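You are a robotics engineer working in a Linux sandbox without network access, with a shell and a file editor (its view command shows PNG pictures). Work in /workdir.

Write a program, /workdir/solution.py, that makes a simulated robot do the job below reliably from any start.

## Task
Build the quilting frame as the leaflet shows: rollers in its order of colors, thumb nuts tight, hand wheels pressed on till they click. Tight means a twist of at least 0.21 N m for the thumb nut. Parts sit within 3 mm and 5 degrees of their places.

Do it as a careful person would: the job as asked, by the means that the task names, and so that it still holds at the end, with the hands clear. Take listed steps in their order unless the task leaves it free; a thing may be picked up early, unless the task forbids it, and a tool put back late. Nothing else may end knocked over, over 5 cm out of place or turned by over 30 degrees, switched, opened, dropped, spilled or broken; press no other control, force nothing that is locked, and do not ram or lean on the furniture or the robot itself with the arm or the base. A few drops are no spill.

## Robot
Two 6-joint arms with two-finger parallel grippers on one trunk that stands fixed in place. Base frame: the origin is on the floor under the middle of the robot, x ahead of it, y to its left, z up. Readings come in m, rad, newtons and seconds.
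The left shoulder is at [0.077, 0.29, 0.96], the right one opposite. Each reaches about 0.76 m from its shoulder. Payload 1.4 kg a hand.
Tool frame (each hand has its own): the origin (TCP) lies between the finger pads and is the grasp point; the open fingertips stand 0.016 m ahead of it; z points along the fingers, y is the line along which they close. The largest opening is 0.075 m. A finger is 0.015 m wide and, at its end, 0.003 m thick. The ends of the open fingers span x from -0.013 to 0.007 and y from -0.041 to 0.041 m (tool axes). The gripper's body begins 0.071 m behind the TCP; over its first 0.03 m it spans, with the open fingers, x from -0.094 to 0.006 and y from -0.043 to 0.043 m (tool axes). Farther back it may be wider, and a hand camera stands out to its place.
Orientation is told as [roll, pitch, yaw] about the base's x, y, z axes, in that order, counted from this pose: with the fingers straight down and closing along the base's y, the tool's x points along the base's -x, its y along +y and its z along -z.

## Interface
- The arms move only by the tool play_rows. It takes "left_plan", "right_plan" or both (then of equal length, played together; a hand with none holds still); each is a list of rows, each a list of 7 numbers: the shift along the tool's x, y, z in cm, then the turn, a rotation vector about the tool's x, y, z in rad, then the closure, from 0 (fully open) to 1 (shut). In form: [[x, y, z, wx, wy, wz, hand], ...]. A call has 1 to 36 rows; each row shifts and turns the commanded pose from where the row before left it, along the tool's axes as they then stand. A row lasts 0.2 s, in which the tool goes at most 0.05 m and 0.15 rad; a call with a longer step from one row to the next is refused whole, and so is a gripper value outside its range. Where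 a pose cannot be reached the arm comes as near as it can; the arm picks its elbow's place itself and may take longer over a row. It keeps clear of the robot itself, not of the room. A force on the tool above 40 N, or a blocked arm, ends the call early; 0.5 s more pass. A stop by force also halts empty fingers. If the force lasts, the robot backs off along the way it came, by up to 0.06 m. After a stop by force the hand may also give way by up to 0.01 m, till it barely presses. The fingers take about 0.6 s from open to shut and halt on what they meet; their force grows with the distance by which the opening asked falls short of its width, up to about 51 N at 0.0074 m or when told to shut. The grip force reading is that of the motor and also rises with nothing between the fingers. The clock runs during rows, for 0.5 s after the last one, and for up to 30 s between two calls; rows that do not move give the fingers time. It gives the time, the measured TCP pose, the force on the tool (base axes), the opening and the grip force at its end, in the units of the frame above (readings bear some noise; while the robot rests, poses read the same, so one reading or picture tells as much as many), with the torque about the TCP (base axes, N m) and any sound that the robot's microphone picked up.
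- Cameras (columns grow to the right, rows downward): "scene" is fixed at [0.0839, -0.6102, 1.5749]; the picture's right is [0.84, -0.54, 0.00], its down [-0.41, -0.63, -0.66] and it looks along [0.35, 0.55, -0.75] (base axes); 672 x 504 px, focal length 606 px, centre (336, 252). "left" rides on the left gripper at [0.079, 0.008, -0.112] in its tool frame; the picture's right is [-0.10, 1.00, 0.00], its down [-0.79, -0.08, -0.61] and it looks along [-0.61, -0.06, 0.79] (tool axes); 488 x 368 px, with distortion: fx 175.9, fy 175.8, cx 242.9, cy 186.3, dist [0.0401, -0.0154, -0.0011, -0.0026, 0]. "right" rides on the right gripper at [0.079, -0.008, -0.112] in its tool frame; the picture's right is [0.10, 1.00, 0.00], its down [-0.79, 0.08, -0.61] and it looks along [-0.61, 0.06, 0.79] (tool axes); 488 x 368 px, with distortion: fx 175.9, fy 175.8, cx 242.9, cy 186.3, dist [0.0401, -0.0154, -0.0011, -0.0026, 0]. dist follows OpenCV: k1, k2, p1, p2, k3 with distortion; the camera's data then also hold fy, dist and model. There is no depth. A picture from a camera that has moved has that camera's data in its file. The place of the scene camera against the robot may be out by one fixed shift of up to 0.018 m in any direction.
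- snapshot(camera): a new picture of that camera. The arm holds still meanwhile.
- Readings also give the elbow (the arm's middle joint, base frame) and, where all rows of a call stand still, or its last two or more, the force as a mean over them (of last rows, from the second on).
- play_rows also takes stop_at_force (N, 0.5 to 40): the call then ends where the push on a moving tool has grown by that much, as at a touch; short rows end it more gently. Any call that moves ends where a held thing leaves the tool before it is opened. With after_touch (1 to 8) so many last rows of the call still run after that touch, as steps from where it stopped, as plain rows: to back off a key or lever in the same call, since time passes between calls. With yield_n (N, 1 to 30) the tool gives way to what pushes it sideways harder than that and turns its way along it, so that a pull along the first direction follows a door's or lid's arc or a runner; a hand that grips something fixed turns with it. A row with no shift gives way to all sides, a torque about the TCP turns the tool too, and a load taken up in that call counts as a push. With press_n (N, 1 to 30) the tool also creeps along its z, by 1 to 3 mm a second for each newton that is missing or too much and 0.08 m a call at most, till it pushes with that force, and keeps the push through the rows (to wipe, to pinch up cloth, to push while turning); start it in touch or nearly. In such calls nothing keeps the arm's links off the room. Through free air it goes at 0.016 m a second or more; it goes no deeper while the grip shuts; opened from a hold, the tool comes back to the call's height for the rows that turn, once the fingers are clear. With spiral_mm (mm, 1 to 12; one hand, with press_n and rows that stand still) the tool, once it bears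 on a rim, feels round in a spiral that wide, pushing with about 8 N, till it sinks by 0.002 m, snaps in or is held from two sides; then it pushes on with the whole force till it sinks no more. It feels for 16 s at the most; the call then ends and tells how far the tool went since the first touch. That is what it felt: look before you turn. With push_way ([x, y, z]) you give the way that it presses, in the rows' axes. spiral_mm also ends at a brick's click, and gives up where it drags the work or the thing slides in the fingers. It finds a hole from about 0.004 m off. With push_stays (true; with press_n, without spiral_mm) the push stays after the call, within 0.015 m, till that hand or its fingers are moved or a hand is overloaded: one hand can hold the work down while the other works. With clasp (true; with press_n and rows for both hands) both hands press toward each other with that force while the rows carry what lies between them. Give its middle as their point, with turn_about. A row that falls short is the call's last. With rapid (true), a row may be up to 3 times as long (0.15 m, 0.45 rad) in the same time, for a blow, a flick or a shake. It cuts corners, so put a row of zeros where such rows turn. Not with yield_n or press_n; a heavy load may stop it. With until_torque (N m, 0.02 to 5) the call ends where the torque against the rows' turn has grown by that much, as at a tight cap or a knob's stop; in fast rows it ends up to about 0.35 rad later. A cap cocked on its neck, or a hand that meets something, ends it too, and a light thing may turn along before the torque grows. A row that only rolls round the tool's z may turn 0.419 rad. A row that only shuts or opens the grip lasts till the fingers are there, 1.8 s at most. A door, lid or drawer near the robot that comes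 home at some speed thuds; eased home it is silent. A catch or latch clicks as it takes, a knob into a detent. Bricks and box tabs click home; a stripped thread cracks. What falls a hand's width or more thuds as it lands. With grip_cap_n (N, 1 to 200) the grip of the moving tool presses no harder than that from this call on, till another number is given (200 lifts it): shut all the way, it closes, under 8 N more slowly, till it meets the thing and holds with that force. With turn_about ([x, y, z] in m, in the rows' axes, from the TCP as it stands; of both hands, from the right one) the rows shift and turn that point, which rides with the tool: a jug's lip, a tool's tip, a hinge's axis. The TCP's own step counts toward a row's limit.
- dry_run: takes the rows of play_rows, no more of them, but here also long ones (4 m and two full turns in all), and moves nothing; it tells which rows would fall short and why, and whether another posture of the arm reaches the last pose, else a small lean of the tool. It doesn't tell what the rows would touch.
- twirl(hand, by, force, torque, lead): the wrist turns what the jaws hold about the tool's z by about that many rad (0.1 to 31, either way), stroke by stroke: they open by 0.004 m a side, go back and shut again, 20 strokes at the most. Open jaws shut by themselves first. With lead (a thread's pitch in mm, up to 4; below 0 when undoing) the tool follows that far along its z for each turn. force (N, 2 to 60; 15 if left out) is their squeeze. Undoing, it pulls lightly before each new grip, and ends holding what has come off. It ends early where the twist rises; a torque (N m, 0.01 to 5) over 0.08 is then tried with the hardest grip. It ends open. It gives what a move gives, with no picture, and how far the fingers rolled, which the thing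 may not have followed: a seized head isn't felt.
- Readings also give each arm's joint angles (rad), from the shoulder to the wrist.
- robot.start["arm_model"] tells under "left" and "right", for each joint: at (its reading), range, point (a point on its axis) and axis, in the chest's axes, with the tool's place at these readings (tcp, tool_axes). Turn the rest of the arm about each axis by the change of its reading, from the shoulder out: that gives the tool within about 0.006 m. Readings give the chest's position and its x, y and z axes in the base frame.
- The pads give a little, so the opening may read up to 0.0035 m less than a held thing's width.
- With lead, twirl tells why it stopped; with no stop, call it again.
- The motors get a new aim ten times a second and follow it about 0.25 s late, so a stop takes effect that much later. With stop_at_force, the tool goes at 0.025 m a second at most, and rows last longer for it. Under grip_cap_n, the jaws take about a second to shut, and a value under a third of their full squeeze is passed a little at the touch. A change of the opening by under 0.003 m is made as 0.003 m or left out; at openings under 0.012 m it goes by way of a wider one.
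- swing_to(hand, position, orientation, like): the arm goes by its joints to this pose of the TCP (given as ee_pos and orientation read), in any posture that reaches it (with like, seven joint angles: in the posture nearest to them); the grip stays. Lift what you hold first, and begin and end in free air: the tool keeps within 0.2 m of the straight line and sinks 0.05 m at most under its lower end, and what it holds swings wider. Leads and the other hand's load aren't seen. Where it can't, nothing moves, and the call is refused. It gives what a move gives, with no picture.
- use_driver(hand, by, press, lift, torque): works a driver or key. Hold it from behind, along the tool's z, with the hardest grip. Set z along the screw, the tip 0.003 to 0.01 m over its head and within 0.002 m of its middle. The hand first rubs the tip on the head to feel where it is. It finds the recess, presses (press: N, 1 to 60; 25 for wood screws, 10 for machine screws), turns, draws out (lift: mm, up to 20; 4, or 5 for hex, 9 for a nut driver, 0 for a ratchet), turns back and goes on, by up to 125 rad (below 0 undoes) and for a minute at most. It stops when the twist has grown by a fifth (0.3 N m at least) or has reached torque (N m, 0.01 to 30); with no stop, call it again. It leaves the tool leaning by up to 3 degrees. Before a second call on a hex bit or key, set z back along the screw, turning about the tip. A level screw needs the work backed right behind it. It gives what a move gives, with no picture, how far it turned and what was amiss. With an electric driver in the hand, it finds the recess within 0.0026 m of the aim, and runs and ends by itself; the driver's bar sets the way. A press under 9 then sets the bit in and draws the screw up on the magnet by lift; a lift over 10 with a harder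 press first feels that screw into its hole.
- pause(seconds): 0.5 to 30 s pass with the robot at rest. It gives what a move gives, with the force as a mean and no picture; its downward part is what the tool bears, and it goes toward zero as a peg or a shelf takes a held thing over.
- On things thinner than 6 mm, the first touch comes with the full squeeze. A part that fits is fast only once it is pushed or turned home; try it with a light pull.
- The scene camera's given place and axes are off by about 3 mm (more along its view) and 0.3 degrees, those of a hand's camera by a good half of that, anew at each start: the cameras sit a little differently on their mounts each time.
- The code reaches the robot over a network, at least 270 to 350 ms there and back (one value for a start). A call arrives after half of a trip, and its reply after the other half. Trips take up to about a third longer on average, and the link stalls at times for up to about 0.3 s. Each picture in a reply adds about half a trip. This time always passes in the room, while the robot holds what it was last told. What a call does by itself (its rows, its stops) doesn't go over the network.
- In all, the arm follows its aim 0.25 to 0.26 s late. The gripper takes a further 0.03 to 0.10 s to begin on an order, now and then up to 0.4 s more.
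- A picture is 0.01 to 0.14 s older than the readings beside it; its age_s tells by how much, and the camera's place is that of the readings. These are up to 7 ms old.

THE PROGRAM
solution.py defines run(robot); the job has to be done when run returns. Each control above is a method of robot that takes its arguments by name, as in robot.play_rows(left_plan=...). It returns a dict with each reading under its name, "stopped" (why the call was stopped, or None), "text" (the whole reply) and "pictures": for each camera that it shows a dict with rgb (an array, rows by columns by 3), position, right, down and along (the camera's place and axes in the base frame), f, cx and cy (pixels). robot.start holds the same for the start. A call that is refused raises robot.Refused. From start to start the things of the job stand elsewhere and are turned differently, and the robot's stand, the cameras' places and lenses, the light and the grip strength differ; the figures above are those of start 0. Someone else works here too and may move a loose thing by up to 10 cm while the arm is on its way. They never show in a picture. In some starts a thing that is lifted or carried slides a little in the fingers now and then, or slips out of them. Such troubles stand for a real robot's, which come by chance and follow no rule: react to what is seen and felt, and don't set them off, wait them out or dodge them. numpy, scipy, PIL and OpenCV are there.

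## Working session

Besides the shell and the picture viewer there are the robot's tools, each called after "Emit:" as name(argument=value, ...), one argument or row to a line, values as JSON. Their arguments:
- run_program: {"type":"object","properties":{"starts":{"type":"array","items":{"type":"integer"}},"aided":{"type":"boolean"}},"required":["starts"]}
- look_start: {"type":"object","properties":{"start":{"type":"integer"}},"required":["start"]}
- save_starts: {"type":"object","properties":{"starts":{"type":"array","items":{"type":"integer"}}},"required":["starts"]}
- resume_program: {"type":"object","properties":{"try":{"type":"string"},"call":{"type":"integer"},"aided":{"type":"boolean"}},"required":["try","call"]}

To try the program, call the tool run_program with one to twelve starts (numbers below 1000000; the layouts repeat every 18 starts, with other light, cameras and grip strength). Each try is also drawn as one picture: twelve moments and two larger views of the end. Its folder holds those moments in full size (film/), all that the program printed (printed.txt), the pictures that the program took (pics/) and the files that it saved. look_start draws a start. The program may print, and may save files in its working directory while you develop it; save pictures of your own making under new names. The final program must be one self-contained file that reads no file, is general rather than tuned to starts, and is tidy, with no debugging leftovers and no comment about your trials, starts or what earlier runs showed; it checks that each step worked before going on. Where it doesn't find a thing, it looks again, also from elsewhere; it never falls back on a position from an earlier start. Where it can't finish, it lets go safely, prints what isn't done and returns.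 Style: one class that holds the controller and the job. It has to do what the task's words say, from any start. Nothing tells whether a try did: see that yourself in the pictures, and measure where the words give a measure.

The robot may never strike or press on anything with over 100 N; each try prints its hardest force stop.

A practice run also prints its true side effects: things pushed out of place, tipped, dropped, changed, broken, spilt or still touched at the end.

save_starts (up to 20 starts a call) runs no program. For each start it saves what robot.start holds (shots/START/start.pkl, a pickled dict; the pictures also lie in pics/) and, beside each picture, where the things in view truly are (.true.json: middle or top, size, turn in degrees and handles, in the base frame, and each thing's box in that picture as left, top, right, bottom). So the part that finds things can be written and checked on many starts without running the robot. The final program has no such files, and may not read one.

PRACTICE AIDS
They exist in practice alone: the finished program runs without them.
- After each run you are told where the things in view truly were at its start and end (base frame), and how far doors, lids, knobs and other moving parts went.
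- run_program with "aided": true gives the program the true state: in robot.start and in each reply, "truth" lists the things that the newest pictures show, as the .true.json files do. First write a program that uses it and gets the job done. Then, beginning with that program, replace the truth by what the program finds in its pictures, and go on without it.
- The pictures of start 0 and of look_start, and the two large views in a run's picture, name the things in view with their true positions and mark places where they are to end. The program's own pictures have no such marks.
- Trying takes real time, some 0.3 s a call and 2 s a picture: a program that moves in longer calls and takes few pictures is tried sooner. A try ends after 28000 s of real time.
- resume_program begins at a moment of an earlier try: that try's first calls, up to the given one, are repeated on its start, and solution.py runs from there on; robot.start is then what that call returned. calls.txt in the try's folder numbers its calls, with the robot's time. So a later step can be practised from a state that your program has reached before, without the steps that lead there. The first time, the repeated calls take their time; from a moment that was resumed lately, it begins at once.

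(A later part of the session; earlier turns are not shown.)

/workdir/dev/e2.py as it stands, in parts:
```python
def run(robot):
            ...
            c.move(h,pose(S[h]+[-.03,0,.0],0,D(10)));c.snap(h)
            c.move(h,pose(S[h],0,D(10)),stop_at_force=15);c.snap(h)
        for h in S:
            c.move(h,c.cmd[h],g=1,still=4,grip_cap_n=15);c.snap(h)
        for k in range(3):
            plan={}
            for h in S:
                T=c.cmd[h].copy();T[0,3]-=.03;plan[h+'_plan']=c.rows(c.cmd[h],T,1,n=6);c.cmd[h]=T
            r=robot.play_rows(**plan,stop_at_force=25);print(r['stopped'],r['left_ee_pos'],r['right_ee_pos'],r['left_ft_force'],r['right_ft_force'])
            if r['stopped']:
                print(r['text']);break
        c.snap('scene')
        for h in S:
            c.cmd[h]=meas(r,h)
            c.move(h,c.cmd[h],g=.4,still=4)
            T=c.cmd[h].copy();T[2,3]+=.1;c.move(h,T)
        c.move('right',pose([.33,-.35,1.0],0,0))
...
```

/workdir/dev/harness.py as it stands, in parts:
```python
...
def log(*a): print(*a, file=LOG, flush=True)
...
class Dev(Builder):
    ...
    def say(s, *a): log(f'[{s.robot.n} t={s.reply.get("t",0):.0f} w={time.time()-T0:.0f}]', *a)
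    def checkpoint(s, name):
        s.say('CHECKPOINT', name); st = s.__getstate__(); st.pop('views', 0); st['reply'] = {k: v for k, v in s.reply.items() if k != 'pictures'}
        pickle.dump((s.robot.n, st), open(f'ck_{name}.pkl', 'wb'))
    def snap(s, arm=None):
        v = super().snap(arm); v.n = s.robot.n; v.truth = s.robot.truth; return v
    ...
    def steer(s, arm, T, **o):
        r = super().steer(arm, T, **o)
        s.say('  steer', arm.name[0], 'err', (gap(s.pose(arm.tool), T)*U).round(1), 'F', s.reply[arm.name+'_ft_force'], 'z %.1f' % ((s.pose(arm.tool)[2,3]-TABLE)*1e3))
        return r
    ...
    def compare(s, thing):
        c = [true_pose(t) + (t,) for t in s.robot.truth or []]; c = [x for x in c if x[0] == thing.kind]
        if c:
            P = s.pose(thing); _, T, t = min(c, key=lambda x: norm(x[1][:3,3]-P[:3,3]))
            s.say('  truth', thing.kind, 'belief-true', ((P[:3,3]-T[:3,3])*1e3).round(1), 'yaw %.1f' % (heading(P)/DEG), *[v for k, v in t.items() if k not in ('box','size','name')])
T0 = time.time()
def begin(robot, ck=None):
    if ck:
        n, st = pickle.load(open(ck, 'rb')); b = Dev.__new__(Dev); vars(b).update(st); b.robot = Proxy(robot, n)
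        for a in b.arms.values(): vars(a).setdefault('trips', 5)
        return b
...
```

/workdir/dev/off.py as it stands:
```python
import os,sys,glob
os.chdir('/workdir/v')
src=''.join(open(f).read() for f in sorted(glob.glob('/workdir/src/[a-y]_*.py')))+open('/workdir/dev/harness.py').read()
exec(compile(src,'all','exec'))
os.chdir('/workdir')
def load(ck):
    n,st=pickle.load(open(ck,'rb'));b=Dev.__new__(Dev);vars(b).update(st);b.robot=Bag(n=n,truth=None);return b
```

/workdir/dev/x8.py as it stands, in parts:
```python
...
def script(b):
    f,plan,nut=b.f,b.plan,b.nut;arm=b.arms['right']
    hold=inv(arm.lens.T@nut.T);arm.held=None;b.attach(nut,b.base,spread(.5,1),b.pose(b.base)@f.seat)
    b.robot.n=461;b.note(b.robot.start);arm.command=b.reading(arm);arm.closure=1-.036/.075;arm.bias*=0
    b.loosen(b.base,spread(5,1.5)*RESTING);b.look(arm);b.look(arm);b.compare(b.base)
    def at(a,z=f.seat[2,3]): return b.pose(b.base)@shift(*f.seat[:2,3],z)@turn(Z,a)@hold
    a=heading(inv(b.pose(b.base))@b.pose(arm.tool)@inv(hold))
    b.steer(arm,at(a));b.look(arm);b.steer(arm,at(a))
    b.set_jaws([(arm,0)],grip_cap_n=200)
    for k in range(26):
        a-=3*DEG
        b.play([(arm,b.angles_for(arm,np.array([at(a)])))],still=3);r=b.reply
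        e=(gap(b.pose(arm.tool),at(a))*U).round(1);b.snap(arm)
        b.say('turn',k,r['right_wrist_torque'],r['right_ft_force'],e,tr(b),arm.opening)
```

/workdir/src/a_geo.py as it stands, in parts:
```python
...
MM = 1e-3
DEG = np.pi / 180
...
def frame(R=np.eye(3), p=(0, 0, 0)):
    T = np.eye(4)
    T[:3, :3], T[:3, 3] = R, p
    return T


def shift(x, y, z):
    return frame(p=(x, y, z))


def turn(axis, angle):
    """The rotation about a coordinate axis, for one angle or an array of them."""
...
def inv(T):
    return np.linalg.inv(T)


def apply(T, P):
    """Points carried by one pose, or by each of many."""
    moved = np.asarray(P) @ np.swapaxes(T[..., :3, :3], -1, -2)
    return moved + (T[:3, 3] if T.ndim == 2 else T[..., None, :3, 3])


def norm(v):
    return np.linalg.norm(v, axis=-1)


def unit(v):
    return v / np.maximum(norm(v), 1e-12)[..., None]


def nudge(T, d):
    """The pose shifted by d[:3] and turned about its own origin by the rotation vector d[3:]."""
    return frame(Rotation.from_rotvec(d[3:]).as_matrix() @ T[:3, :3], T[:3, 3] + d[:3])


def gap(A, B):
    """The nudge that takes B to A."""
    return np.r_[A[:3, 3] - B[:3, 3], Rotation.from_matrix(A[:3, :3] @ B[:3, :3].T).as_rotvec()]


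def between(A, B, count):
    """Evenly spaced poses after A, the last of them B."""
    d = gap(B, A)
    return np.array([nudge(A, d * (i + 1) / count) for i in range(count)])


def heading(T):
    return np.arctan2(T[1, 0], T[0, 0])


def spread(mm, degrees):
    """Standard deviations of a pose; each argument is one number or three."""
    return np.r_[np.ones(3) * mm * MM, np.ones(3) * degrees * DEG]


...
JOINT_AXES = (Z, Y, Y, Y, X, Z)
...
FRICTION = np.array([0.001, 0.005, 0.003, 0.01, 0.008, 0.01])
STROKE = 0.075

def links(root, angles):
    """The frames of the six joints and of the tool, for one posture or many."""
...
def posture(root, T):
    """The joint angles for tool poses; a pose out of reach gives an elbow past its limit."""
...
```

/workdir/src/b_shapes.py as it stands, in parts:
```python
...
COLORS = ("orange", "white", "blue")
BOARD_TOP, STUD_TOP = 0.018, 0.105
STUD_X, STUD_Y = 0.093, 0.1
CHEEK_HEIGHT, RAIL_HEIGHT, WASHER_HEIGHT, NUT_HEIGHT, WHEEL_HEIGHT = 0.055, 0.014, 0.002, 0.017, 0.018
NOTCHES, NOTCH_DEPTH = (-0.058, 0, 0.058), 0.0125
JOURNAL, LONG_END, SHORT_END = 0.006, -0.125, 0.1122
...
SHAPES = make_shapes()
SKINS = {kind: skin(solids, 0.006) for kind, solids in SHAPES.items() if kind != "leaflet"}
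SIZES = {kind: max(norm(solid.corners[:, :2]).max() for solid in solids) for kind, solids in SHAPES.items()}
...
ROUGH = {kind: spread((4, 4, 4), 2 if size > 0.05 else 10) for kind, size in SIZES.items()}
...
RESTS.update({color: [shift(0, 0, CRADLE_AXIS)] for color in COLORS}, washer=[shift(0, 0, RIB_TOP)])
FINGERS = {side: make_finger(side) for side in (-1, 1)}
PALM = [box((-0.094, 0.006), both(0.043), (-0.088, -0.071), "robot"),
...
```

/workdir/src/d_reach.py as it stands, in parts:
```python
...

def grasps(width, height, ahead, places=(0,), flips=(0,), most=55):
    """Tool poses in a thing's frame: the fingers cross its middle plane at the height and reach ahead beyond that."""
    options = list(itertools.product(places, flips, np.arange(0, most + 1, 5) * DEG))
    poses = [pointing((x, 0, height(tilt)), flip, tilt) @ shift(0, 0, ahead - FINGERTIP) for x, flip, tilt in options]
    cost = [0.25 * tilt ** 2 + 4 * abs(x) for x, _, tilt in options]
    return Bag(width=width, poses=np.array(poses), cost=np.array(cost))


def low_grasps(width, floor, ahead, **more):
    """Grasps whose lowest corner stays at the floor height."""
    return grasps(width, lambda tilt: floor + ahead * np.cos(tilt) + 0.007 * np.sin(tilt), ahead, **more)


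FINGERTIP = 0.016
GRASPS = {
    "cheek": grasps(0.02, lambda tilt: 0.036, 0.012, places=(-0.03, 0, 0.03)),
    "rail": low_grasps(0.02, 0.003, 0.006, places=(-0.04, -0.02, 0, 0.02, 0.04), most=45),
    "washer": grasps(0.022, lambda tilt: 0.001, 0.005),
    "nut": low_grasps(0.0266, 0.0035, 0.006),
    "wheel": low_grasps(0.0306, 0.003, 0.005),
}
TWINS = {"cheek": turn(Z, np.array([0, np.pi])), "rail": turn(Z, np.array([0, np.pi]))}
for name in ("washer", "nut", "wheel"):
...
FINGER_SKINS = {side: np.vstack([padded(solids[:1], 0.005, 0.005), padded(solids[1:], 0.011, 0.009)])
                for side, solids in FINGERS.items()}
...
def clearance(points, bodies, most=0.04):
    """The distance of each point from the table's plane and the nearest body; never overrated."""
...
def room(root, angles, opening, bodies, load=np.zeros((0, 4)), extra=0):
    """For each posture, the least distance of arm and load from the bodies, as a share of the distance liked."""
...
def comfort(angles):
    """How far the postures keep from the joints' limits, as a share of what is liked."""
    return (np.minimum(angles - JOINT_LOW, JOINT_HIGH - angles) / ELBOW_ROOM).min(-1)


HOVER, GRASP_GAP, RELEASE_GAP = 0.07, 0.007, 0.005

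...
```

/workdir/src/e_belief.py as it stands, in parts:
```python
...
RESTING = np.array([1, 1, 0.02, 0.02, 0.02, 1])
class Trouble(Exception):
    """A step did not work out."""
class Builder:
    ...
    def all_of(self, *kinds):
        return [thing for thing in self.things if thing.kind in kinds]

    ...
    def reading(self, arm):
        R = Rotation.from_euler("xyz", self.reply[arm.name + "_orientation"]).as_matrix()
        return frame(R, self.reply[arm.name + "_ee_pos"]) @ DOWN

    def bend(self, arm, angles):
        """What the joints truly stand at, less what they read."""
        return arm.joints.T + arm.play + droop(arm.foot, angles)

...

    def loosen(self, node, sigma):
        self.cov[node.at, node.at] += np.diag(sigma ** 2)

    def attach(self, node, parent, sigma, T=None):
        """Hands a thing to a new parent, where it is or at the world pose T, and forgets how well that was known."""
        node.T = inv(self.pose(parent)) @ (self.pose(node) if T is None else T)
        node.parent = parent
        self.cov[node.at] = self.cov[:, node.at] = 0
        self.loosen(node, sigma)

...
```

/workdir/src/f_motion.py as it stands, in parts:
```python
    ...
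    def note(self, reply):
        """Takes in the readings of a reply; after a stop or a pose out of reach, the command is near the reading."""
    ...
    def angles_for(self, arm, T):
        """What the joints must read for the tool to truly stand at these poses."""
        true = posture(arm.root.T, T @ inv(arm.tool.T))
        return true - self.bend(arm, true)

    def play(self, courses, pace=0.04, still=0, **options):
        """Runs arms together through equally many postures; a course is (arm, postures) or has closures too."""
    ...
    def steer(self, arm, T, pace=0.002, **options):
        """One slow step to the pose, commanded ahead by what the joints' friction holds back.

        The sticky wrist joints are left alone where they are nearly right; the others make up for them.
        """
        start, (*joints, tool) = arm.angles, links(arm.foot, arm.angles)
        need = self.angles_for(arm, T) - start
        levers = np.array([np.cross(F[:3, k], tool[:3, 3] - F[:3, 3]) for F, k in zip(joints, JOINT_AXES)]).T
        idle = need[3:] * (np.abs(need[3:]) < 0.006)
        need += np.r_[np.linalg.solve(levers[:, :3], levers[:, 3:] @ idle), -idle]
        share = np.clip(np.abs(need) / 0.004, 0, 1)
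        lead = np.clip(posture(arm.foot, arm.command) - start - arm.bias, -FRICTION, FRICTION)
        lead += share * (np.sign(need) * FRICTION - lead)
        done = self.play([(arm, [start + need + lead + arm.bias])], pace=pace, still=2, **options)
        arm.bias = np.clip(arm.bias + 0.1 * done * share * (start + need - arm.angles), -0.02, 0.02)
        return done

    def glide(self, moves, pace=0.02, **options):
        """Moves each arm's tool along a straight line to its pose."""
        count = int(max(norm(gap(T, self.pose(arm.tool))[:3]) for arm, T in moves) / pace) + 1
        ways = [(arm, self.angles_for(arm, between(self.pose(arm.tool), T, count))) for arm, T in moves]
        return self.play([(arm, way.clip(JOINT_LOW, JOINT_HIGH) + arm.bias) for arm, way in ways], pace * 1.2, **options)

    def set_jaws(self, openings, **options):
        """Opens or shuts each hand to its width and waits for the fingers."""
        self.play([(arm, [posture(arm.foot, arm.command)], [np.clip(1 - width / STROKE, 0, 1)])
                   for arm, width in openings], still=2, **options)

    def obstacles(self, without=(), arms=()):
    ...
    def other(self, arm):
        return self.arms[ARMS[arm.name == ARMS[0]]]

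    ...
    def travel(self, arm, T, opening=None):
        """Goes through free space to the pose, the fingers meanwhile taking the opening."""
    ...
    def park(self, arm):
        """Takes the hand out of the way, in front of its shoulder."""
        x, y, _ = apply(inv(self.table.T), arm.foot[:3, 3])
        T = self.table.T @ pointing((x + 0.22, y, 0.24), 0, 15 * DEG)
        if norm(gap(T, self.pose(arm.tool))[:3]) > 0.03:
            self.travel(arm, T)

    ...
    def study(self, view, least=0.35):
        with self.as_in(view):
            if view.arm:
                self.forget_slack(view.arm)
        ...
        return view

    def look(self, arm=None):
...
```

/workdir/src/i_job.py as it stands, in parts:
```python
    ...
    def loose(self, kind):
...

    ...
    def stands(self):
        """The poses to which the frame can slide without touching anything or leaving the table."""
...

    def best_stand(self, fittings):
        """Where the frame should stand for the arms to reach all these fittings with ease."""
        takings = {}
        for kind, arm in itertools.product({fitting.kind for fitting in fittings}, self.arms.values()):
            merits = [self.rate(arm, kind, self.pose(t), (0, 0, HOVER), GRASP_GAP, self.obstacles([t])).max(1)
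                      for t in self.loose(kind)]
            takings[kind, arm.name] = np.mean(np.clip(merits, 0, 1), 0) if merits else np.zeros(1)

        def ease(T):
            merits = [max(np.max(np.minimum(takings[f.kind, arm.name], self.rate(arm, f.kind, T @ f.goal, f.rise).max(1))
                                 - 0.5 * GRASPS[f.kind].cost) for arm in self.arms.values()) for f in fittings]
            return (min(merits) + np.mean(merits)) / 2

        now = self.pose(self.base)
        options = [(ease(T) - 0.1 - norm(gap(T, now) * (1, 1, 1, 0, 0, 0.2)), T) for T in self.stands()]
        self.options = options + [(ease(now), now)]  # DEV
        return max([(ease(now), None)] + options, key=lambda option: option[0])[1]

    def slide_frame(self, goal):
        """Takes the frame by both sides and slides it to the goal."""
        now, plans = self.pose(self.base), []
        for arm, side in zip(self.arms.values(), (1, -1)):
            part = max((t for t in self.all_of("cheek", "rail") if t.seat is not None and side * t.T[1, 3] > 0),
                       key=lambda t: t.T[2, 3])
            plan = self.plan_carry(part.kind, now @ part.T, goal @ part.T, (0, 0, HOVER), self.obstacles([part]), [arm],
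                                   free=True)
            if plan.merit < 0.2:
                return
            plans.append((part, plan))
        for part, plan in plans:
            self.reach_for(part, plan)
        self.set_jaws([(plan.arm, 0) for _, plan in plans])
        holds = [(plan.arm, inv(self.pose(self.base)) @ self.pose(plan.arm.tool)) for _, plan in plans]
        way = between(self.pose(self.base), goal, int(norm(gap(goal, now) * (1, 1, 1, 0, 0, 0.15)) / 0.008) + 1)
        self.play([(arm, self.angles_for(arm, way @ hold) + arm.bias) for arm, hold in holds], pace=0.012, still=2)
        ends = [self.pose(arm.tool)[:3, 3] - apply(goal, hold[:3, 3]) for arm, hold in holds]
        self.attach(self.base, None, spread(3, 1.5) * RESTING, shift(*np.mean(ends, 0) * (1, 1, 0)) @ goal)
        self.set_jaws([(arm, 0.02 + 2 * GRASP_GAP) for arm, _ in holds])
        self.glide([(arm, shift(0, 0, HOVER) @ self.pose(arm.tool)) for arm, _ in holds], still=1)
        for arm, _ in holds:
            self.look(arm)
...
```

```bash
cd /workdir && cp -r src src_ctx4 && python3 - <<'P'
s=open('src/d_reach.py').read()
a=s.index('HOVER, GRASP_GAP')
s=s[:a]+'''def levers(root, angles, point, force, torque=0):
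    """The torque that each joint gives for a force at a point and a torque, for one posture or many."""
    return np.stack([np.sum((np.cross(point - F[..., :3, 3], force) + torque) * F[..., :3, k], -1)
                     for F, k in zip(links(root, angles), JOINT_AXES)], -1)


def longest_run(good):
    """The length and first index of the longest run of true values round a circle."""
    lengths = [np.argmin(np.r_[np.roll(good, -i), False]) for i in range(len(good))]
    return max(lengths), int(np.argmax(lengths))


HOVER, GRASP_GAP, RELEASE_GAP = 0.07, 0.007, 0.005
UP, RIGHT = np.array([0.0, 0, 1]), np.array([0.0, -1, 0])


# ---------------------------------------------------------------- the job

INVENTORY = ({"base": 1}, {"leaflet": 1, "orange": 1, "blue": 1, "cheek": 2, "rail": 2},
             {"cradle": 1, "white": 1, "strip": 1, "wheel": 3, "nut": 4, "washer": 4})
HOLDERS = {"washer": ("strip", (0.11, 0.008)), "white": ("cradle", (0.03, 0.07))}
CHEEK_TOP = BOARD_TOP + CHEEK_HEIGHT
RAIL_TOP = CHEEK_TOP + RAIL_HEIGHT
AXLE_HEIGHT = CHEEK_TOP - NOTCH_DEPTH + JOURNAL
STUDS = list(itertools.product((STUD_X, -STUD_X), (STUD_Y, -STUD_Y)))
THREAD, PITCH, TIGHT = 0.006, 0.001, 0.21
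BORE = 0.012


def fitting(kind, seat, entry, steps, short=0, way=UP):
    """A part's seat on the base and the poses that lead there.

    The part meets the frame at the distance entry along the way, and is let go short of the seat. Each step is that
    distance, a shift to the left (all in mm) and a roll in degrees that lifts the part's left end.
    """
    def pose(out, aside=0, roll=0):
        return nudge(seat, np.r_[(out * way - aside * RIGHT) * MM, roll * DEG, 0, 0])

    first = np.atleast_1d(steps[0])
    return Bag(kind=kind, seat=seat, way=way, goal=pose(short), entry=entry * MM, rise=(entry - short + 20) * MM * way,
               approach=[pose(first[0] + out, *first[1:]) for out in (15, 7, 3)],
               steps=[pose(*np.atleast_1d(step)) for step in steps], thing=None, done=False)


def make_stages(colors):
    """The leaflet's steps; those of one stage are done with the frame at one stand.

    A roller dips its left end between the cheeks and slides up to the left one, so that its right end clears too.
    A rail leans outward on its studs to pass the ends of the rollers.
    """
    cheeks = [fitting("cheek", shift(0, y, BOARD_TOP), 87, [92, 89, 86, 83, 79, 70, 50, 30, 12, 4, -1])
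              for y in (STUD_Y, -STUD_Y)]
    rollers = [fitting(color, shift(x, 0, AXLE_HEIGHT) @ turn(Z, 90 * DEG), 18,
                       [(26, -3, -3), (22, -3, -3), (18, -3, -3), (14, -3, -3), (14, 3, -3), (10, 3, -2), (5, 1, -1), 1, -1])
               for color, x in zip(colors, NOTCHES)]
    rails = [fitting("rail", shift(0, side * STUD_Y, CHEEK_TOP), 32,
                     [37, 34, 31, 28, 24, *((out, 2.5 * side) for out in (14, 7, 2, -1.5)), -1.5]) for side in (1, -1)]
    washers = [fitting("washer", shift(x, y, RAIL_TOP), 18, [23, 20, 17, 14, 11, 8], short=8) for x, y in STUDS]
    nuts = [fitting("nut", shift(x, y, RAIL_TOP + WASHER_HEIGHT), 16, [21, 18, 15, 12, 8, 4], short=6) for x, y in STUDS]
    wheels = [fitting("wheel", shift(x, LONG_END + BORE, AXLE_HEIGHT) @ turn(X, 90 * DEG), 12, [17, 14, 12, 9], way=RIGHT)
              for x in NOTCHES[::-1]]
    return cheeks, rollers, rails + washers + nuts, wheels


'''
s=s.replace('''def grasps(width, height, ahead, places=(0,), flips=(0,), most=55):''','''def grasps(width, height, ahead, places=(0,), flips=(0,), tilts=(0, 55)):''')
s=s.replace("np.arange(0, most + 1, 5) * DEG","np.arange(tilts[0], tilts[1] + 1, 5) * DEG").replace("most=45","tilts=(0, 45)")
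s=s.replace("0.007 * np.sin(tilt)","0.007 * abs(np.sin(tilt))").replace('low_grasps(0.0306, 0.003, 0.005)','low_grasps(0.0306, 0.003, 0.005, tilts=(-30, 55))')
s=s.replace('''TWINS = {"cheek"''','''BACKING = grasps(0, lambda tilt: 0, 0, tilts=(-30, 45))
TWINS = {"cheek"''')
open('src/d_reach.py','w').write(s)
s=open('src/a_geo.py').read()
s=s.replace("STROKE = 0.075","STIFFNESS = np.array([80, 80, 80, 10, 10, 10])\nSTROKE = 0.075")
open('src/a_geo.py','w').write(s)
s=open('src/e_belief.py').read()
s=s.replace('''    def loosen(self, node, sigma):
        self.cov[node.at, node.at] += np.diag(sigma ** 2)
''','''    def loosen(self, node, sigma, axes=np.eye(3)):
        """Adds doubt to a pose, along axes that are given in its parent's frame."""
        root = np.kron(np.eye(2), axes) * sigma
        self.cov[node.at, node.at] += root @ root.T
''')
open('src/e_belief.py','w').write(s)
P
cat > src/h_handling.py <<'E'

    # ------------------------------------------------------------ choosing grasps

    def judge(self, arm, tools, rise, opening=0, bodies=None):
        """The merit, up to 1, of tool poses that are reached from the rise; a level push should spare the wrist."""
        angles, above = (self.angles_for(arm, poses) for poses in (tools, shift(*rise) @ tools))
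        merit = np.minimum(np.minimum(comfort(angles), comfort(above)), 1)
        good = merit > 0.15
        if bodies and good.any():
            merit[good] = np.minimum(merit[good], room(arm.root.T, posture(arm.root.T, tools[good]), opening, bodies) / 0.7)
        strain = levers(arm.root.T, angles, tools[..., :3, 3], unit(np.array(rise)) * (1, 1, 0))[..., 3:]
        return merit - 0.02 * (angles[..., 4] ** 2 + angles[..., 5] ** 2) - 4 * np.abs(strain).max(-1)

    def rate(self, arm, kind, T, rise=HOVER * UP, spare=GRASP_GAP, bodies=None):
        """The merit of each grasp on each twin of a thing at this pose."""
        grasp = GRASPS[kind]
        return self.judge(arm, T @ TWINS[kind] @ grasp.poses[:, None], rise, grasp.width + 2 * spare,
                          bodies and bodies + [(T, SHAPES[kind])])

    def plan_carry(self, kind, start, goal, rise, bodies, arms, free=False):
        """The arm and grasp that best take a thing from one pose to another, where there may be nothing in the way."""
        plans = []
        for arm in arms:
            taking = self.rate(arm, kind, start, bodies=bodies)
            if taking.max() > 0.15:
                giving = self.rate(arm, kind, goal, rise, RELEASE_GAP, None if free else bodies)
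                merit = np.minimum(taking.max(1), giving.max(1))
                i = np.argmax(merit - GRASPS[kind].cost + 0.2 * (taking.max(1) + giving.max(1)))
                plans.append(Bag(arm=arm, merit=merit[i], grasp=GRASPS[kind].poses[i],
                                 start=TWINS[kind][taking[i].argmax()], goal=TWINS[kind][giving[i].argmax()]))
        return max(plans, key=lambda plan: plan.merit, default=Bag(merit=-1))

    def free_places(self, thing):
        """Poses in which the thing could rest on the table, clear of all else."""
        kind, bodies = thing.kind, self.obstacles([thing])
        yaws = (0,) if SIZES[kind] < 0.05 else np.arange(0, 360 if kind in COLORS else 180, 45) * DEG
        lifted = [(shift(0, 0, 0.03) @ T, solids) for T, solids in bodies]
        for x, y, yaw, rest in itertools.product(self.table.near + np.array([0.045, 0.09, 0.14, 0.2]),
                                                 np.arange(-0.36, 0.37, 0.06), yaws, LIES[kind]):
            T = self.table.T @ shift(x, y, 0) @ turn(Z, yaw) @ rest
            points = apply(T, SKINS[kind][::3])
            on_table = apply(inv(self.table.T), points)[:, 0].min() > self.table.near + 0.015
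            if on_table and clearance(points + 0.03 * UP, lifted).min() > 0.022:
                yield T

    def plan_stopover(self, thing, goal, rise):
        """The place on the table from which a thing gets on best, with a new grasp or the other hand."""
        kind, bodies = thing.kind, self.obstacles([thing])
        places = list(self.free_places(thing))

        def merits(T, *more):
            return np.concatenate([self.rate(arm, kind, T, *more, bodies=bodies).max(1) - 0.5 * GRASPS[kind].cost
                                   for arm in self.arms.values()])

        table = np.array([merits(T) for T in places] + [merits(goal, rise, RELEASE_GAP)])
        value = np.minimum(table, table[-1]).max(1)[:-1]
        value = np.maximum(value, np.minimum(np.minimum(table[:-1, None], table[:-1]).max(2), value).max(1) - 0.15)
        first = np.minimum(table[:-1], merits(self.pose(thing))).max(1)
        best = np.argmax(np.minimum(first, value) + 0.1 * (first + value))
        return places[best], min(first[best], value[best])

    # ------------------------------------------------------------ taking and setting down

    def step(self, arm, T):
        if not self.steer(arm, T):
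            raise Trouble(f"the {arm.name} hand was stopped: {self.reply['stopped']}")

    def withdraw(self, arms, rise=HOVER * UP):
        if not self.glide([(arm, shift(*rise) @ self.pose(arm.tool)) for arm in arms], still=1):
            raise Trouble(f"a hand was stopped as it drew back: {self.reply['stopped']}")

    def sight(self, arm, thing):
        """Makes sure that the thing still lies where the hand is about to take it."""
        before = self.pose(thing)
        self.loosen(thing, spread(2.5, 1.5) * RESTING * (thing.seat is None))
        self.look(arm)
        if thing.shown > 5 and thing.match < 0.3 and thing.seat is None:
            thing.lost = True
            raise Trouble(f"the {thing.kind} is no longer in its place")
        if norm(gap(self.pose(thing), before)[:3]) > 0.008:
            raise Trouble(f"the {thing.kind} has moved")

    def reach_for(self, thing, plan):
        """Brings the open fingers round the thing as planned."""
        arm = plan.arm

        def target(height):
            return shift(0, 0, height) @ self.pose(thing) @ plan.start @ plan.grasp

        self.travel(arm, target(HOVER), GRASPS[thing.kind].width + 2 * GRASP_GAP)
        self.sight(arm, thing)
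        top = apply(self.pose(thing), SKINS[thing.kind])[:, 2].max()
        above = top + 0.004 - apply(target(0), FINGER_SKINS[1][:, :3])[:, 2].min()
        self.glide([(arm, target(above + 0.008))])
        self.step(arm, target(above))
        self.sight(arm, thing)
        for height in (0.5 * above, 0):
            self.step(arm, target(height))
        if gap(self.pose(arm.tool), target(0))[Z] > 0.006:
            raise Trouble(f"the fingers do not get down beside the {thing.kind}")

    def grips(self, arm, thing):
        return abs(arm.opening - GRASPS[thing.kind].width + 0.0015) < 0.003

    def take(self, thing, plan):
        """Grips the thing as planned and lifts it."""
        arm = plan.arm
        self.park(self.other(arm))
        self.reach_for(thing, plan)
        self.set_jaws([(arm, 0)])
        if not self.grips(arm, thing):
            self.loosen(thing, ROUGH[thing.kind] * RESTING)
            raise Trouble(f"the fingers shut to {arm.opening:.4f} m on the {thing.kind}")
        held = inv(self.pose(arm.tool)) @ self.pose(thing) @ plan.start
        self.attach(thing, arm.lens, spread(0.8, 1), self.pose(arm.tool) @ self.centred(held, thing.kind))
        arm.held, thing.seat = thing, None
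        self.withdraw([arm])
        self.look_at_held(arm)

    @staticmethod
    def centred(held, kind):
        """A thing's pose in the tool's frame once the fingers have squared it between them."""
        axis = held[:3, Z] if kind in ("washer", "nut", "wheel") else held[:3, X]
        held = nudge(held, np.r_[0, -held[1, 3], 0, np.cross(axis, unit(axis * (1, 0, 1)))])
        if kind in ("cheek", "rail"):
            held = nudge(held, np.r_[0, 0, 0, np.cross(held[:3, Z], unit(held[:3, Z] * (1, 0, 1)))])
        return held

    def look_at_held(self, arm, slide=1):
        """Looks through the hand's camera, allowing that what it holds has slid along the pads."""
        thing, pads = arm.held, arm.lens.T[:3, :3].T
        if not self.grips(arm, thing):
            raise Trouble(f"the {thing.kind} has slipped from the fingers")
        self.loosen(thing, slide * spread((1, 0.1, 1), (0.1, 1.5, 0.1)), pads)
        view = self.look(arm)
        if thing.shown > 8 and thing.match < 0.35:
            self.loosen(thing, spread((5, 0.3, 5), (0.5, 10, 0.5)), pads)
            self.study(view)

    def tool_for(self, arm, T):
        """The tool's pose that brings what it holds to T."""
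        return T @ inv(arm.lens.T @ arm.held.T)

    def release(self, arm, parent=None, T=None):
        thing = arm.held
        self.attach(thing, parent, spread(1.5, 1.5) * RESTING, T)
        arm.held = None
        self.set_jaws([(arm, GRASPS[thing.kind].width + 2 * RELEASE_GAP)])

    def set_down(self, arm, T):
        """Lays what the hand holds on the table in this pose."""
        thing = arm.held
        self.travel(arm, shift(0, 0, 0.03) @ self.tool_for(arm, T))
        self.look_at_held(arm)
        for height in (0.012, 0.004, -0.001):
            self.step(arm, shift(0, 0, height) @ self.tool_for(arm, T))
        self.release(arm, None, shift(*gap(self.pose(thing), T)[:2], 0) @ T)
        self.withdraw([arm])
        self.sight(arm, thing)
E
python3 - <<'P'
s=open('/workdir/src/b_shapes.py').read()
s=s.replace("FINGERS = {side","LIES = {kind: [shift(0, 0, 0.0125) if kind in COLORS else np.eye(4)] for kind in SHAPES}\nFINGERS = {side")
open('/workdir/src/b_shapes.py','w').write(s)
s=open('/workdir/src/i_job.py').read()
a=s.index('    def best_stand(')
s=s[:a]+'''    def best_stand(self, fittings):
        """Where the frame should stand for the arms to reach all these fittings with ease; None if it may stay."""
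        takings = {}
        for kind, arm in itertools.product({fitting.kind for fitting in fittings}, self.arms.values()):
            merits = [self.rate(arm, kind, self.pose(t), bodies=self.obstacles([t])).max(1) for t in self.loose(kind)]
            takings[kind, arm.name] = np.maximum(np.mean(np.clip(merits or [1], 0, 1), 0), 0.4 * (kind == "wheel"))

        def ease(T):
            merits = []
            for f in fittings:
                givings = {name: self.rate(arm, f.kind, T @ f.goal, T[:3, :3] @ f.rise) for name, arm in self.arms.items()}
                merits.append(max(np.max(np.minimum(takings[f.kind, name], giving.max(1)) - 0.5 * GRASPS[f.kind].cost)
                                  for name, giving in givings.items()))
                if f.kind == "nut":
                    merits[-1] = min(merits[-1], max((giving > 0.3).sum(1).max() for giving in givings.values()) / 16)
            return (min(merits) + np.mean(merits)) / 2

        now = self.pose(self.base)
        options = [(ease(T) - 0.1 - norm(gap(T, now) * (1, 1, 1, 0, 0, 0.2)), T) for T in self.stands()]
        self.options = options + [(ease(now), now)]  # DEV
        return max([(ease(now), None)] + options, key=lambda option: option[0])[1]

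    def slide_frame(self, goal):
        """Takes the frame by its sides and slides it to the goal; the soft arms are led on by what they lag."""
        now, plans = self.pose(self.base), []
        if goal is None or norm(gap(goal, now) * (1, 1, 1, 0, 0, 0.15)) < 0.015:
            return
        for arm, side in zip(self.arms.values(), (1, -1)):
            part = max((t for t in self.all_of("cheek", "rail") if t.seat is not None and side * t.T[1, 3] > 0),
                       key=lambda t: t.T[2, 3])
            plan = self.plan_carry(part.kind, now @ part.T, goal @ part.T, HOVER * UP, self.obstacles([part]), [arm], True)
            if plan.merit < 0.2:
                return
            plans.append((part, plan))
        arms = [plan.arm for _, plan in plans]
        for part, plan in plans:
            self.reach_for(part, plan)
        self.set_jaws([(arm, 0) for arm in arms])
        start = now = self.pose(self.base)
        holds = [inv(now) @ self.pose(arm.tool) for arm in arms]
        aim = goal
        for _ in range(2):
            way = between(start, aim, int(norm(gap(aim, start) * (1, 1, 1, 0, 0, 0.15)) / 0.008) + 1)
            if not self.play([(arm, self.angles_for(arm, way @ hold)) for arm, hold in zip(arms, holds)], 0.012, 2):
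                break
            lag = np.mean([gap(goal, self.pose(arm.tool) @ inv(hold)) for arm, hold in zip(arms, holds)], 0)
            start, aim = aim, nudge(aim, 0.8 * lag * (1, 1, 0, 0, 0, 1))
        self.relax(arms)
        moved = np.mean([gap(self.pose(arm.tool) @ inv(hold), now) for arm, hold in zip(arms, holds)], 0)
        self.attach(self.base, None, spread(3, 1.5) * RESTING, nudge(now, moved * (1, 1, 0, 0, 0, 1)))
        self.set_jaws([(arm, 0.02 + 2 * GRASP_GAP) for arm in arms])
        self.withdraw(arms)
        for arm in arms:
            self.look(arm)
'''
open('/workdir/src/i_job.py','w').write(s)
s=open('/workdir/src/f_motion.py').read()
s=s.replace('''    def set_jaws(''','''    def strain(self, arm, point, force, torque=0):
        """How far the joints must be commanded ahead for the hand to exert a force at a point, and a torque."""
        return levers(arm.root.T, arm.angles + self.bend(arm, arm.angles), point, force, torque) / STIFFNESS

    def relax(self, arms):
        """Takes the strain off the arms: they are told to be where they are."""
        self.play([(arm, [arm.angles]) for arm in arms], pace=0.012, still=1)

    def set_jaws(''')
s=s.replace('''        start, (*joints, tool) = arm.angles, links(arm.foot, arm.angles)
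''','''        start, point = arm.angles, self.reading(arm)[:3, 3]
''').replace('''        levers = np.array([np.cross(F[:3, k], tool[:3, 3] - F[:3, 3]) for F, k in zip(joints, JOINT_AXES)]).T
''','''        moves = np.array([levers(arm.foot, start, point, way) for way in np.eye(3)])
''').replace("np.linalg.solve(levers[:, :3], levers[:, 3:] @ idle)","np.linalg.solve(moves[:, :3], moves[:, 3:] @ idle)")
open('/workdir/src/f_motion.py','w').write(s)
P
cat > src/j_fit.py <<'E'

    # ------------------------------------------------------------ fitting parts

    def fetch(self, fitting):
        """Takes the handiest part for the fitting, by way of the table if no grasp serves both there and here."""
        for _ in range(3):
            base, things = self.pose(self.base), self.loose(fitting.kind)
            goal, rise = base @ fitting.goal, base[:3, :3] @ fitting.rise
            if not things:
                raise Trouble(f"no {fitting.kind} is to be found")
            plans = [self.plan_carry(t.kind, self.pose(t), goal, rise, self.obstacles([t]), self.arms.values())
                     for t in things]
            plan, thing = max(zip(plans, things), key=lambda pair: pair[0].merit)
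            if plan.merit < 0.3:
                place, merit = self.plan_stopover(thing, goal, rise)
                if merit > max(plan.merit, 0.15):
                    plan = self.plan_carry(thing.kind, self.pose(thing), place, HOVER * UP, self.obstacles([thing]),
                                           self.arms.values())
                    self.take(thing, plan)
                    self.set_down(plan.arm, place @ plan.goal)
                    continue
            if plan.merit > 0.15:
                self.take(thing, plan)
                return plan
        raise Trouble(f"the {fitting.kind} lies where no hand can take it")

    def out_of_seat(self, thing, fitting, twin, pose):
        """How far the farther end of a part stands back from this pose on its way in."""
        ends = np.outer((-1, 1), (SIZES[thing.kind] * 0.8 * (SIZES[thing.kind] > 0.05), 0, 0))
        actual = inv(self.pose(self.base)) @ self.pose(thing)
        return np.max((apply(actual, ends) - apply(pose @ twin, ends)) @ fitting.way)

    def insert(self, arm, fitting, twin):
        """Leads the held part along its steps; where it catches, draws it back and aims a little differently."""
        thing, miss = arm.held, np.eye(4)

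        def target(pose):
            return self.tool_for(arm, self.pose(self.base) @ miss @ pose @ twin)

        self.travel(arm, target(fitting.approach[0]))
        for _ in range(5):
            self.look_at_held(arm, 1.5)
            if self.base.shown > 20 and self.base.match < 0.3:
                self.base.lost = True
                raise Trouble("the frame is no longer in its place")
            for pose in fitting.approach[1:]:
                self.step(arm, target(pose))
            self.look_at_held(arm, 0.3)
            for i, pose in enumerate(fitting.steps):
                self.step(arm, target(pose))
                if i in (4, len(fitting.steps) - 1):
                    self.look_at_held(arm, 0.5)
                if self.out_of_seat(thing, fitting, twin, pose) > 0.0055:
                    break
            else:
                return
            print(f"The {thing.kind} catches on its way in.")
            self.glide([(arm, target(fitting.approach[0]))], pace=0.008, still=2)
            miss = shift(*np.cross(fitting.way, self.rng.normal(0, 1.2 * MM, 3)))
        raise Trouble(f"the {thing.kind} does not go in")

    def put(self, fitting):
        """Fetches a part, puts it in its place and checks that it sits there."""
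        plan = self.fetch(fitting)
        arm, thing = plan.arm, plan.arm.held
        if fitting.kind == "wheel":
            self.press_wheel(arm, fitting, plan.goal)
        else:
            self.insert(arm, fitting, plan.goal)
        rest = fitting.goal if fitting.kind == "nut" else fitting.seat
        self.release(arm, self.base, self.pose(self.base) @ rest @ plan.goal)
        thing.seat, fitting.thing = fitting.seat, thing
        self.withdraw([arm], self.pose(self.base)[:3, :3] @ fitting.way * 0.04)
        self.loosen(thing, spread(1.5, 1.5))
        self.look(arm)
        self.seated = self.out_of_seat(thing, fitting, plan.goal, rest), thing.match, thing.shown  # DEV
        self.attach(thing, self.base, spread(0.6, 0.3) * RESTING, self.pose(self.base) @ rest @ plan.goal)

    # ------------------------------------------------------------ thumb nuts

    def plan_strokes(self, nut):
        """The arm and grasp that turn the nut farthest in one stroke, and the angles at which that begins and ends."""
        plans = []
        for arm in self.arms.values():
            merits = self.rate(arm, "nut", self.pose(self.base) @ nut.seat, 0.02 * UP, 0.005, self.obstacles([nut]))
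            for merit, grasp, cost in zip(merits, GRASPS["nut"].poses, GRASPS["nut"].cost):
                length, first = longest_run(merit > 0.35)
                plans.append(Bag(arm=arm, grasp=grasp, merit=min(length, 20) * (1 - 1.2 * cost), end=first * 10 * DEG,
                                 begin=(first + length - 1) * 10 * DEG))
        plan = max(plans, key=lambda plan: plan.merit)
        if plan.begin - plan.end < 25 * DEG:
            raise Trouble("no hand has room to turn a nut")
        plan.start = turn(Z, plan.begin - heading(nut.T))
        return plan

    def twist(self, arm, nut):
        """Twists the gripped nut for a moment; gives the torque that it withstood."""
        point = self.pose(nut)[:3, 3]
        self.play([(arm, [arm.angles + self.strain(arm, point, np.zeros(3), -3 * TIGHT * UP)])], pace=0.005, still=3)
        force, torque = (self.reply[f"{arm.name}_{name}"] for name in ("ft_force", "wrist_torque"))
        withstood = (torque + np.cross(self.pose(arm.tool)[:3, 3] - point, force))[Z]
        self.relax([arm])
        return withstood

    def tighten(self, nut):
        """Runs the nut down its thread stroke by stroke, till it withstands well over the twist that is asked."""
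        plan = self.plan_strokes(nut)
        arm, stalls = plan.arm, 0

        def sweep(first, last, sunk, **options):
            angles = np.linspace(first, last, int(abs(last - first) / 0.13) + 2)[1:]
            tools = self.pose(self.base) @ shift(*nut.T[:3, 3] - sunk * UP) @ turn(Z, angles) @ plan.grasp
            return self.play([(arm, self.angles_for(arm, tools))], still=1, **options)

        self.park(self.other(arm))
        self.reach_for(nut, plan)
        while nut.left > -2.5 * PITCH:
            self.set_jaws([(arm, 0)])
            if not self.grips(arm, nut):
                raise Trouble(f"the fingers shut to {arm.opening:.4f} m on a nut")
            stroke = (plan.begin - plan.end) / (2 * np.pi) * PITCH
            free = sweep(plan.begin, plan.end, MM, pace=0.04 if nut.left > stroke + 0.4 * PITCH else 0.01, until_torque=0.3)
            yaw = heading(inv(self.pose(self.base)) @ self.pose(arm.tool) @ inv(plan.grasp))
            turned = (plan.begin - yaw + 0.5) % (2 * np.pi) - 0.5
            nut.left -= turned / (2 * np.pi) * PITCH
            nut.T[2, 3] = nut.seat[2, 3] + max(nut.left, 0)
            tight = not free and self.twist(arm, nut) > 2 * TIGHT
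            stalls = stalls + 1 if tight and turned < 0.3 else 0
            self.set_jaws([(arm, GRASPS["nut"].width + 2 * RELEASE_GAP)])
            if tight and (nut.left < 0.3 * PITCH or stalls > 1):
                self.withdraw([arm])
                return
            sweep(plan.begin - turned, plan.begin, 0)
            self.look(arm)
        raise Trouble("a nut turns without getting tight")

    # ------------------------------------------------------------ hand wheels

    def back_frame(self, arm, x):
        """Sets the shut fingers against the left side of the frame, across from a wheel; gives where they touch."""
        face = shift(x, STUD_Y + 0.01, CHEEK_TOP + RAIL_HEIGHT / 2) @ turn(X, -90 * DEG)
        poses = (face @ TWINS["wheel"] @ BACKING.poses[:, None]).reshape(-1, 4, 4)
        base = self.pose(self.base)
        merit = self.judge(arm, base @ shift(0, 0.008, 0) @ poses, base[:3, :3] @ RIGHT * -0.03, 0, self.obstacles())
        if merit.max() < 0.15:
            return None
        pose = poses[merit.argmax()]
        self.travel(arm, base @ shift(0, 0.03, 0) @ pose, 0)
        for out in (0.012, 0.003):
            self.look(arm)
            self.step(arm, self.pose(self.base) @ shift(0, out, 0) @ pose)
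        return pose

    def press_wheel(self, arm, fitting, twin):
        """Presses the held wheel on, harder and harder, while the other hand pushes back as hard."""
        helper, wheel = self.other(arm), arm.held
        backing = self.back_frame(helper, fitting.seat[0, 3])
        self.insert(arm, fitting, twin)
        self.checkpoint("press")  # DEV
        for force in (5, 10, 15, 20, 25, 30, 35):
            base = self.pose(self.base)
            out = self.out_of_seat(wheel, fitting, twin, fitting.seat)
            push = -force * base[:3, :3] @ fitting.way
            goal = self.tool_for(arm, base @ shift(*(out - 0.002) * fitting.way) @ fitting.seat @ twin)
            courses = [(arm, [self.angles_for(arm, goal) + self.strain(arm, self.pose(wheel)[:3, 3], push)])]
            if backing is not None:
                tip = apply(self.pose(helper.tool), (0, 0, FINGERTIP))
                courses.append((helper, [self.angles_for(helper, base @ backing) + self.strain(helper, tip, -push)]))
            self.play(courses, pace=0.005, still=2)
            self.loosen(self.base, spread(1.5, 0.5) * RESTING)
            self.look_at_held(arm, 0.5)
            self.say("press", force, "out %.1f" % (1e3 * self.out_of_seat(wheel, fitting, twin, fitting.seat)), self.reply["right_ft_force"], self.reply["left_ft_force"], gap(self.pose(arm.tool), goal) * U, gap(self.pose(helper.tool), base @ backing) * U); self.compare(wheel)  # DEV
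            if "click" in str(self.reply.get("heard")):
                break
        self.relax([arm, helper])
        self.withdraw([helper], self.pose(self.base)[:3, :3] @ fitting.way * -0.03)
E
python3 - <<'P'
s=open('/workdir/dev/harness.py').read()
s=s.replace("    def snap(s, arm=None):","""    def note(s, r):
        super().note(r)
        if s.robot.rec: s.robot.rec[-1][3]['plant'] = {n: (posture(a.foot, a.command), a.angles, levers(a.foot, a.angles, s.reading(a)[:3,3], np.array(r[n+'_ft_force']), np.array(r[n+'_wrist_torque']))) for n, a in s.arms.items()}
    def set_down(s, arm, T): s.say('SETDOWN', T[:3,3]); super().set_down(arm, T)
    def twist(s, arm, nut):
        w = super().twist(arm, nut); s.say('  twist %.2f left %.2f' % (w, nut.left*1e3)); return w
    def plan_strokes(s, nut):
        p = super().plan_strokes(nut); s.say('STROKES', p.arm.name, 'span %.0f tilt %.0f' % ((p.begin-p.end)/DEG, np.arccos(-p.grasp[2,2])/DEG)); return p
    def put(s, f):
        s.say('PUT', f.kind, f.seat[:3,3]); super().put(f); s.say('SEATED', f.kind, 'out %.1f match %.2f shown %.0f' % (s.seated[0]*1e3, *s.seated[1:])); s.compare(f.thing)
    def snap(s, arm=None):""")
s=s.replace("T0 = time.time()","T0 = time.time()\n_print = print\ndef print(*a, **k):\n    if 'file' in k: return _print(*a, **k)\n    log('PRINT', *a); _print(*a)")
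open('/workdir/dev/harness.py','w').write(s)
P
cat > dev/x9.py <<'E'
def script(b):
    S=make_stages(COLORS)
    b.slide_frame(b.home);b.compare(b.base);b.checkpoint('home')
    for k,f in enumerate(S[3][:2]):
        b.put(f);b.checkpoint('w%d'%k)
E
dev/mk.sh dev/x9.py runs/014_start2/ck_k11.pkl
cat > dev/w2.py <<'E'
exec(open('dev/off.py').read())
b=load('runs/014_start2/ck_k11.pkl');b.base.T=b.home
f=make_stages(COLORS)[3][0];base=b.pose(b.base);goal,rise=base@f.goal,base[:3,:3]@f.rise
for t in b.loose('wheel'):
    t0=time.time();p=b.plan_carry('wheel',b.pose(t),goal,rise,b.obstacles([t]),b.arms.values());t1=time.time();T,m=b.plan_stopover(t,goal,rise);print(t.T[:3,3],p.merit,T[:3,3],m,t1-t0,time.time()-t1)
E
python3 dev/w2.py
```

```text
call 334
[0.546 0.341 0.74 ] -0.9185703326768377 [ 0.405 -0.009  0.74 ] 0.8485452413785699 0.3656933307647705 7.1312761306762695
[0.737 0.356 0.74 ] -0.9185703326768377 [ 0.405 -0.009  0.74 ] 0.7117032771215143 0.01566004753112793 5.990282773971558
[0.422 0.343 0.74 ] -0.9185703326768377 [0.406 0.051 0.74 ] 0.848415682400722 0.32899951934814453 6.602700471878052
```

Emit:
resume_program(
  try="014_start2",
  call=334,
  aided=true,
)

```text
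start 2: the program ran to its end; ended at 943 s after 124 calls; force stops 5, the hardest at 44 N; side effects: qf rail0 is still touched; qf wheel2 is still touched; picture: runs/022_start2/film.png
truly, at the start (base frame, m): frame base middle [0.559, -0.009, 0.792], turned -92.0 degrees; side cheek middle [0.54, -0.191, 0.767], turned -85.0 degrees; cap rail middle [0.597, -0.315, 0.747], turned -90.0 degrees; side cheek middle [0.56, -0.246, 0.767], turned -90.0 degrees; cap rail middle [0.543, -0.366, 0.747], turned -88.0 degrees; orange roller middle [0.563, 0.167, 0.76], turned -90.0 degrees; white roller middle [0.563, 0.271, 0.76], turned -90.0 degrees; blue roller middle [0.563, 0.219, 0.76], turned -90.0 degrees; washer middle [0.442, 0.421, 0.756], turned -8.0 degrees; washer middle [0.496, 0.413, 0.756], turned -8.0 degrees; washer middle [0.549, 0.406, 0.756], turned -8.0 degrees; washer middle [0.603, 0.398, 0.756], turned -8.0 degrees; hand wheel middle [0.422, 0.341, 0.749], turned 3.0 degrees; hand wheel middle [0.546, 0.338, 0.749], turned -5.0 degrees; hand wheel middle [0.737, 0.354, 0.749], turned -27.0 degrees; thumb nut middle [0.448, -0.42, 0.748], turned 3.0 degrees
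truly, at the end (base frame, m): frame base middle [0.556, -0.008, 0.792], turned -92.0 degrees; side cheek middle [0.553, -0.107, 0.785], turned -92.0 degrees; cap rail middle [0.56, 0.091, 0.82], turned -92.0 degrees; side cheek middle [0.56, 0.091, 0.785], turned -92.0 degrees; cap rail middle [0.552, -0.108, 0.831], turned -92.0 degrees; orange roller middle [0.498, -0.013, 0.806], turned -2.0 degrees; white roller middle [0.556, -0.015, 0.806], turned -2.0 degrees; blue roller middle [0.619, -0.018, 0.817], turned 0.0 degrees; washer middle [0.459, -0.105, 0.83], turned -54.0 degrees; washer middle [0.467, 0.094, 0.828], turned -31.0 degrees; washer middle [0.652, 0.088, 0.829], turned -32.0 degrees; washer middle [0.64, -0.105, 0.847], turned -19.0 degrees; hand wheel middle [0.621, -0.131, 0.827], turned -91.0 degrees; hand wheel middle [0.553, -0.159, 0.81], turned 178.0 degrees; thumb nut middle [0.537, -0.422, 0.748], turned -17.0 degrees; thumb nut middle [0.591, -0.412, 0.748], turned 1.0 degrees
point('w%d'%k)
    ~~~~~^^^
  File "solution.py", line 1711, in put
    s.say('PUT', f.kind, f.seat[:3,3]); super().put(f); s.say('SEATED', f.kind, 'out %.1f match %.2f shown %.0f' % (s.seated[0]*1e3, *s.seated[1:])); s.compare(f.thing)
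                                        ~~~~~~~~~~~^^^
  File "solution.py", line 1560, in put
    self.press_wheel(arm, fitting, plan.goal)
    ~~~~~~~~~~~~~~~~^^^^^^^^^^^^^^^^^^^^^^^^^
  File "solution.py", line 1651, in press_wheel
    self.insert(arm, fitting, twin)
    ~~~~~~~~~~~^^^^^^^^^^^^^^^^^^^^
  File "solution.py", line 1538, in insert
    raise Trouble("the frame is no longer in its place")
<run_path>.Trouble: the frame is no longer in its place
```

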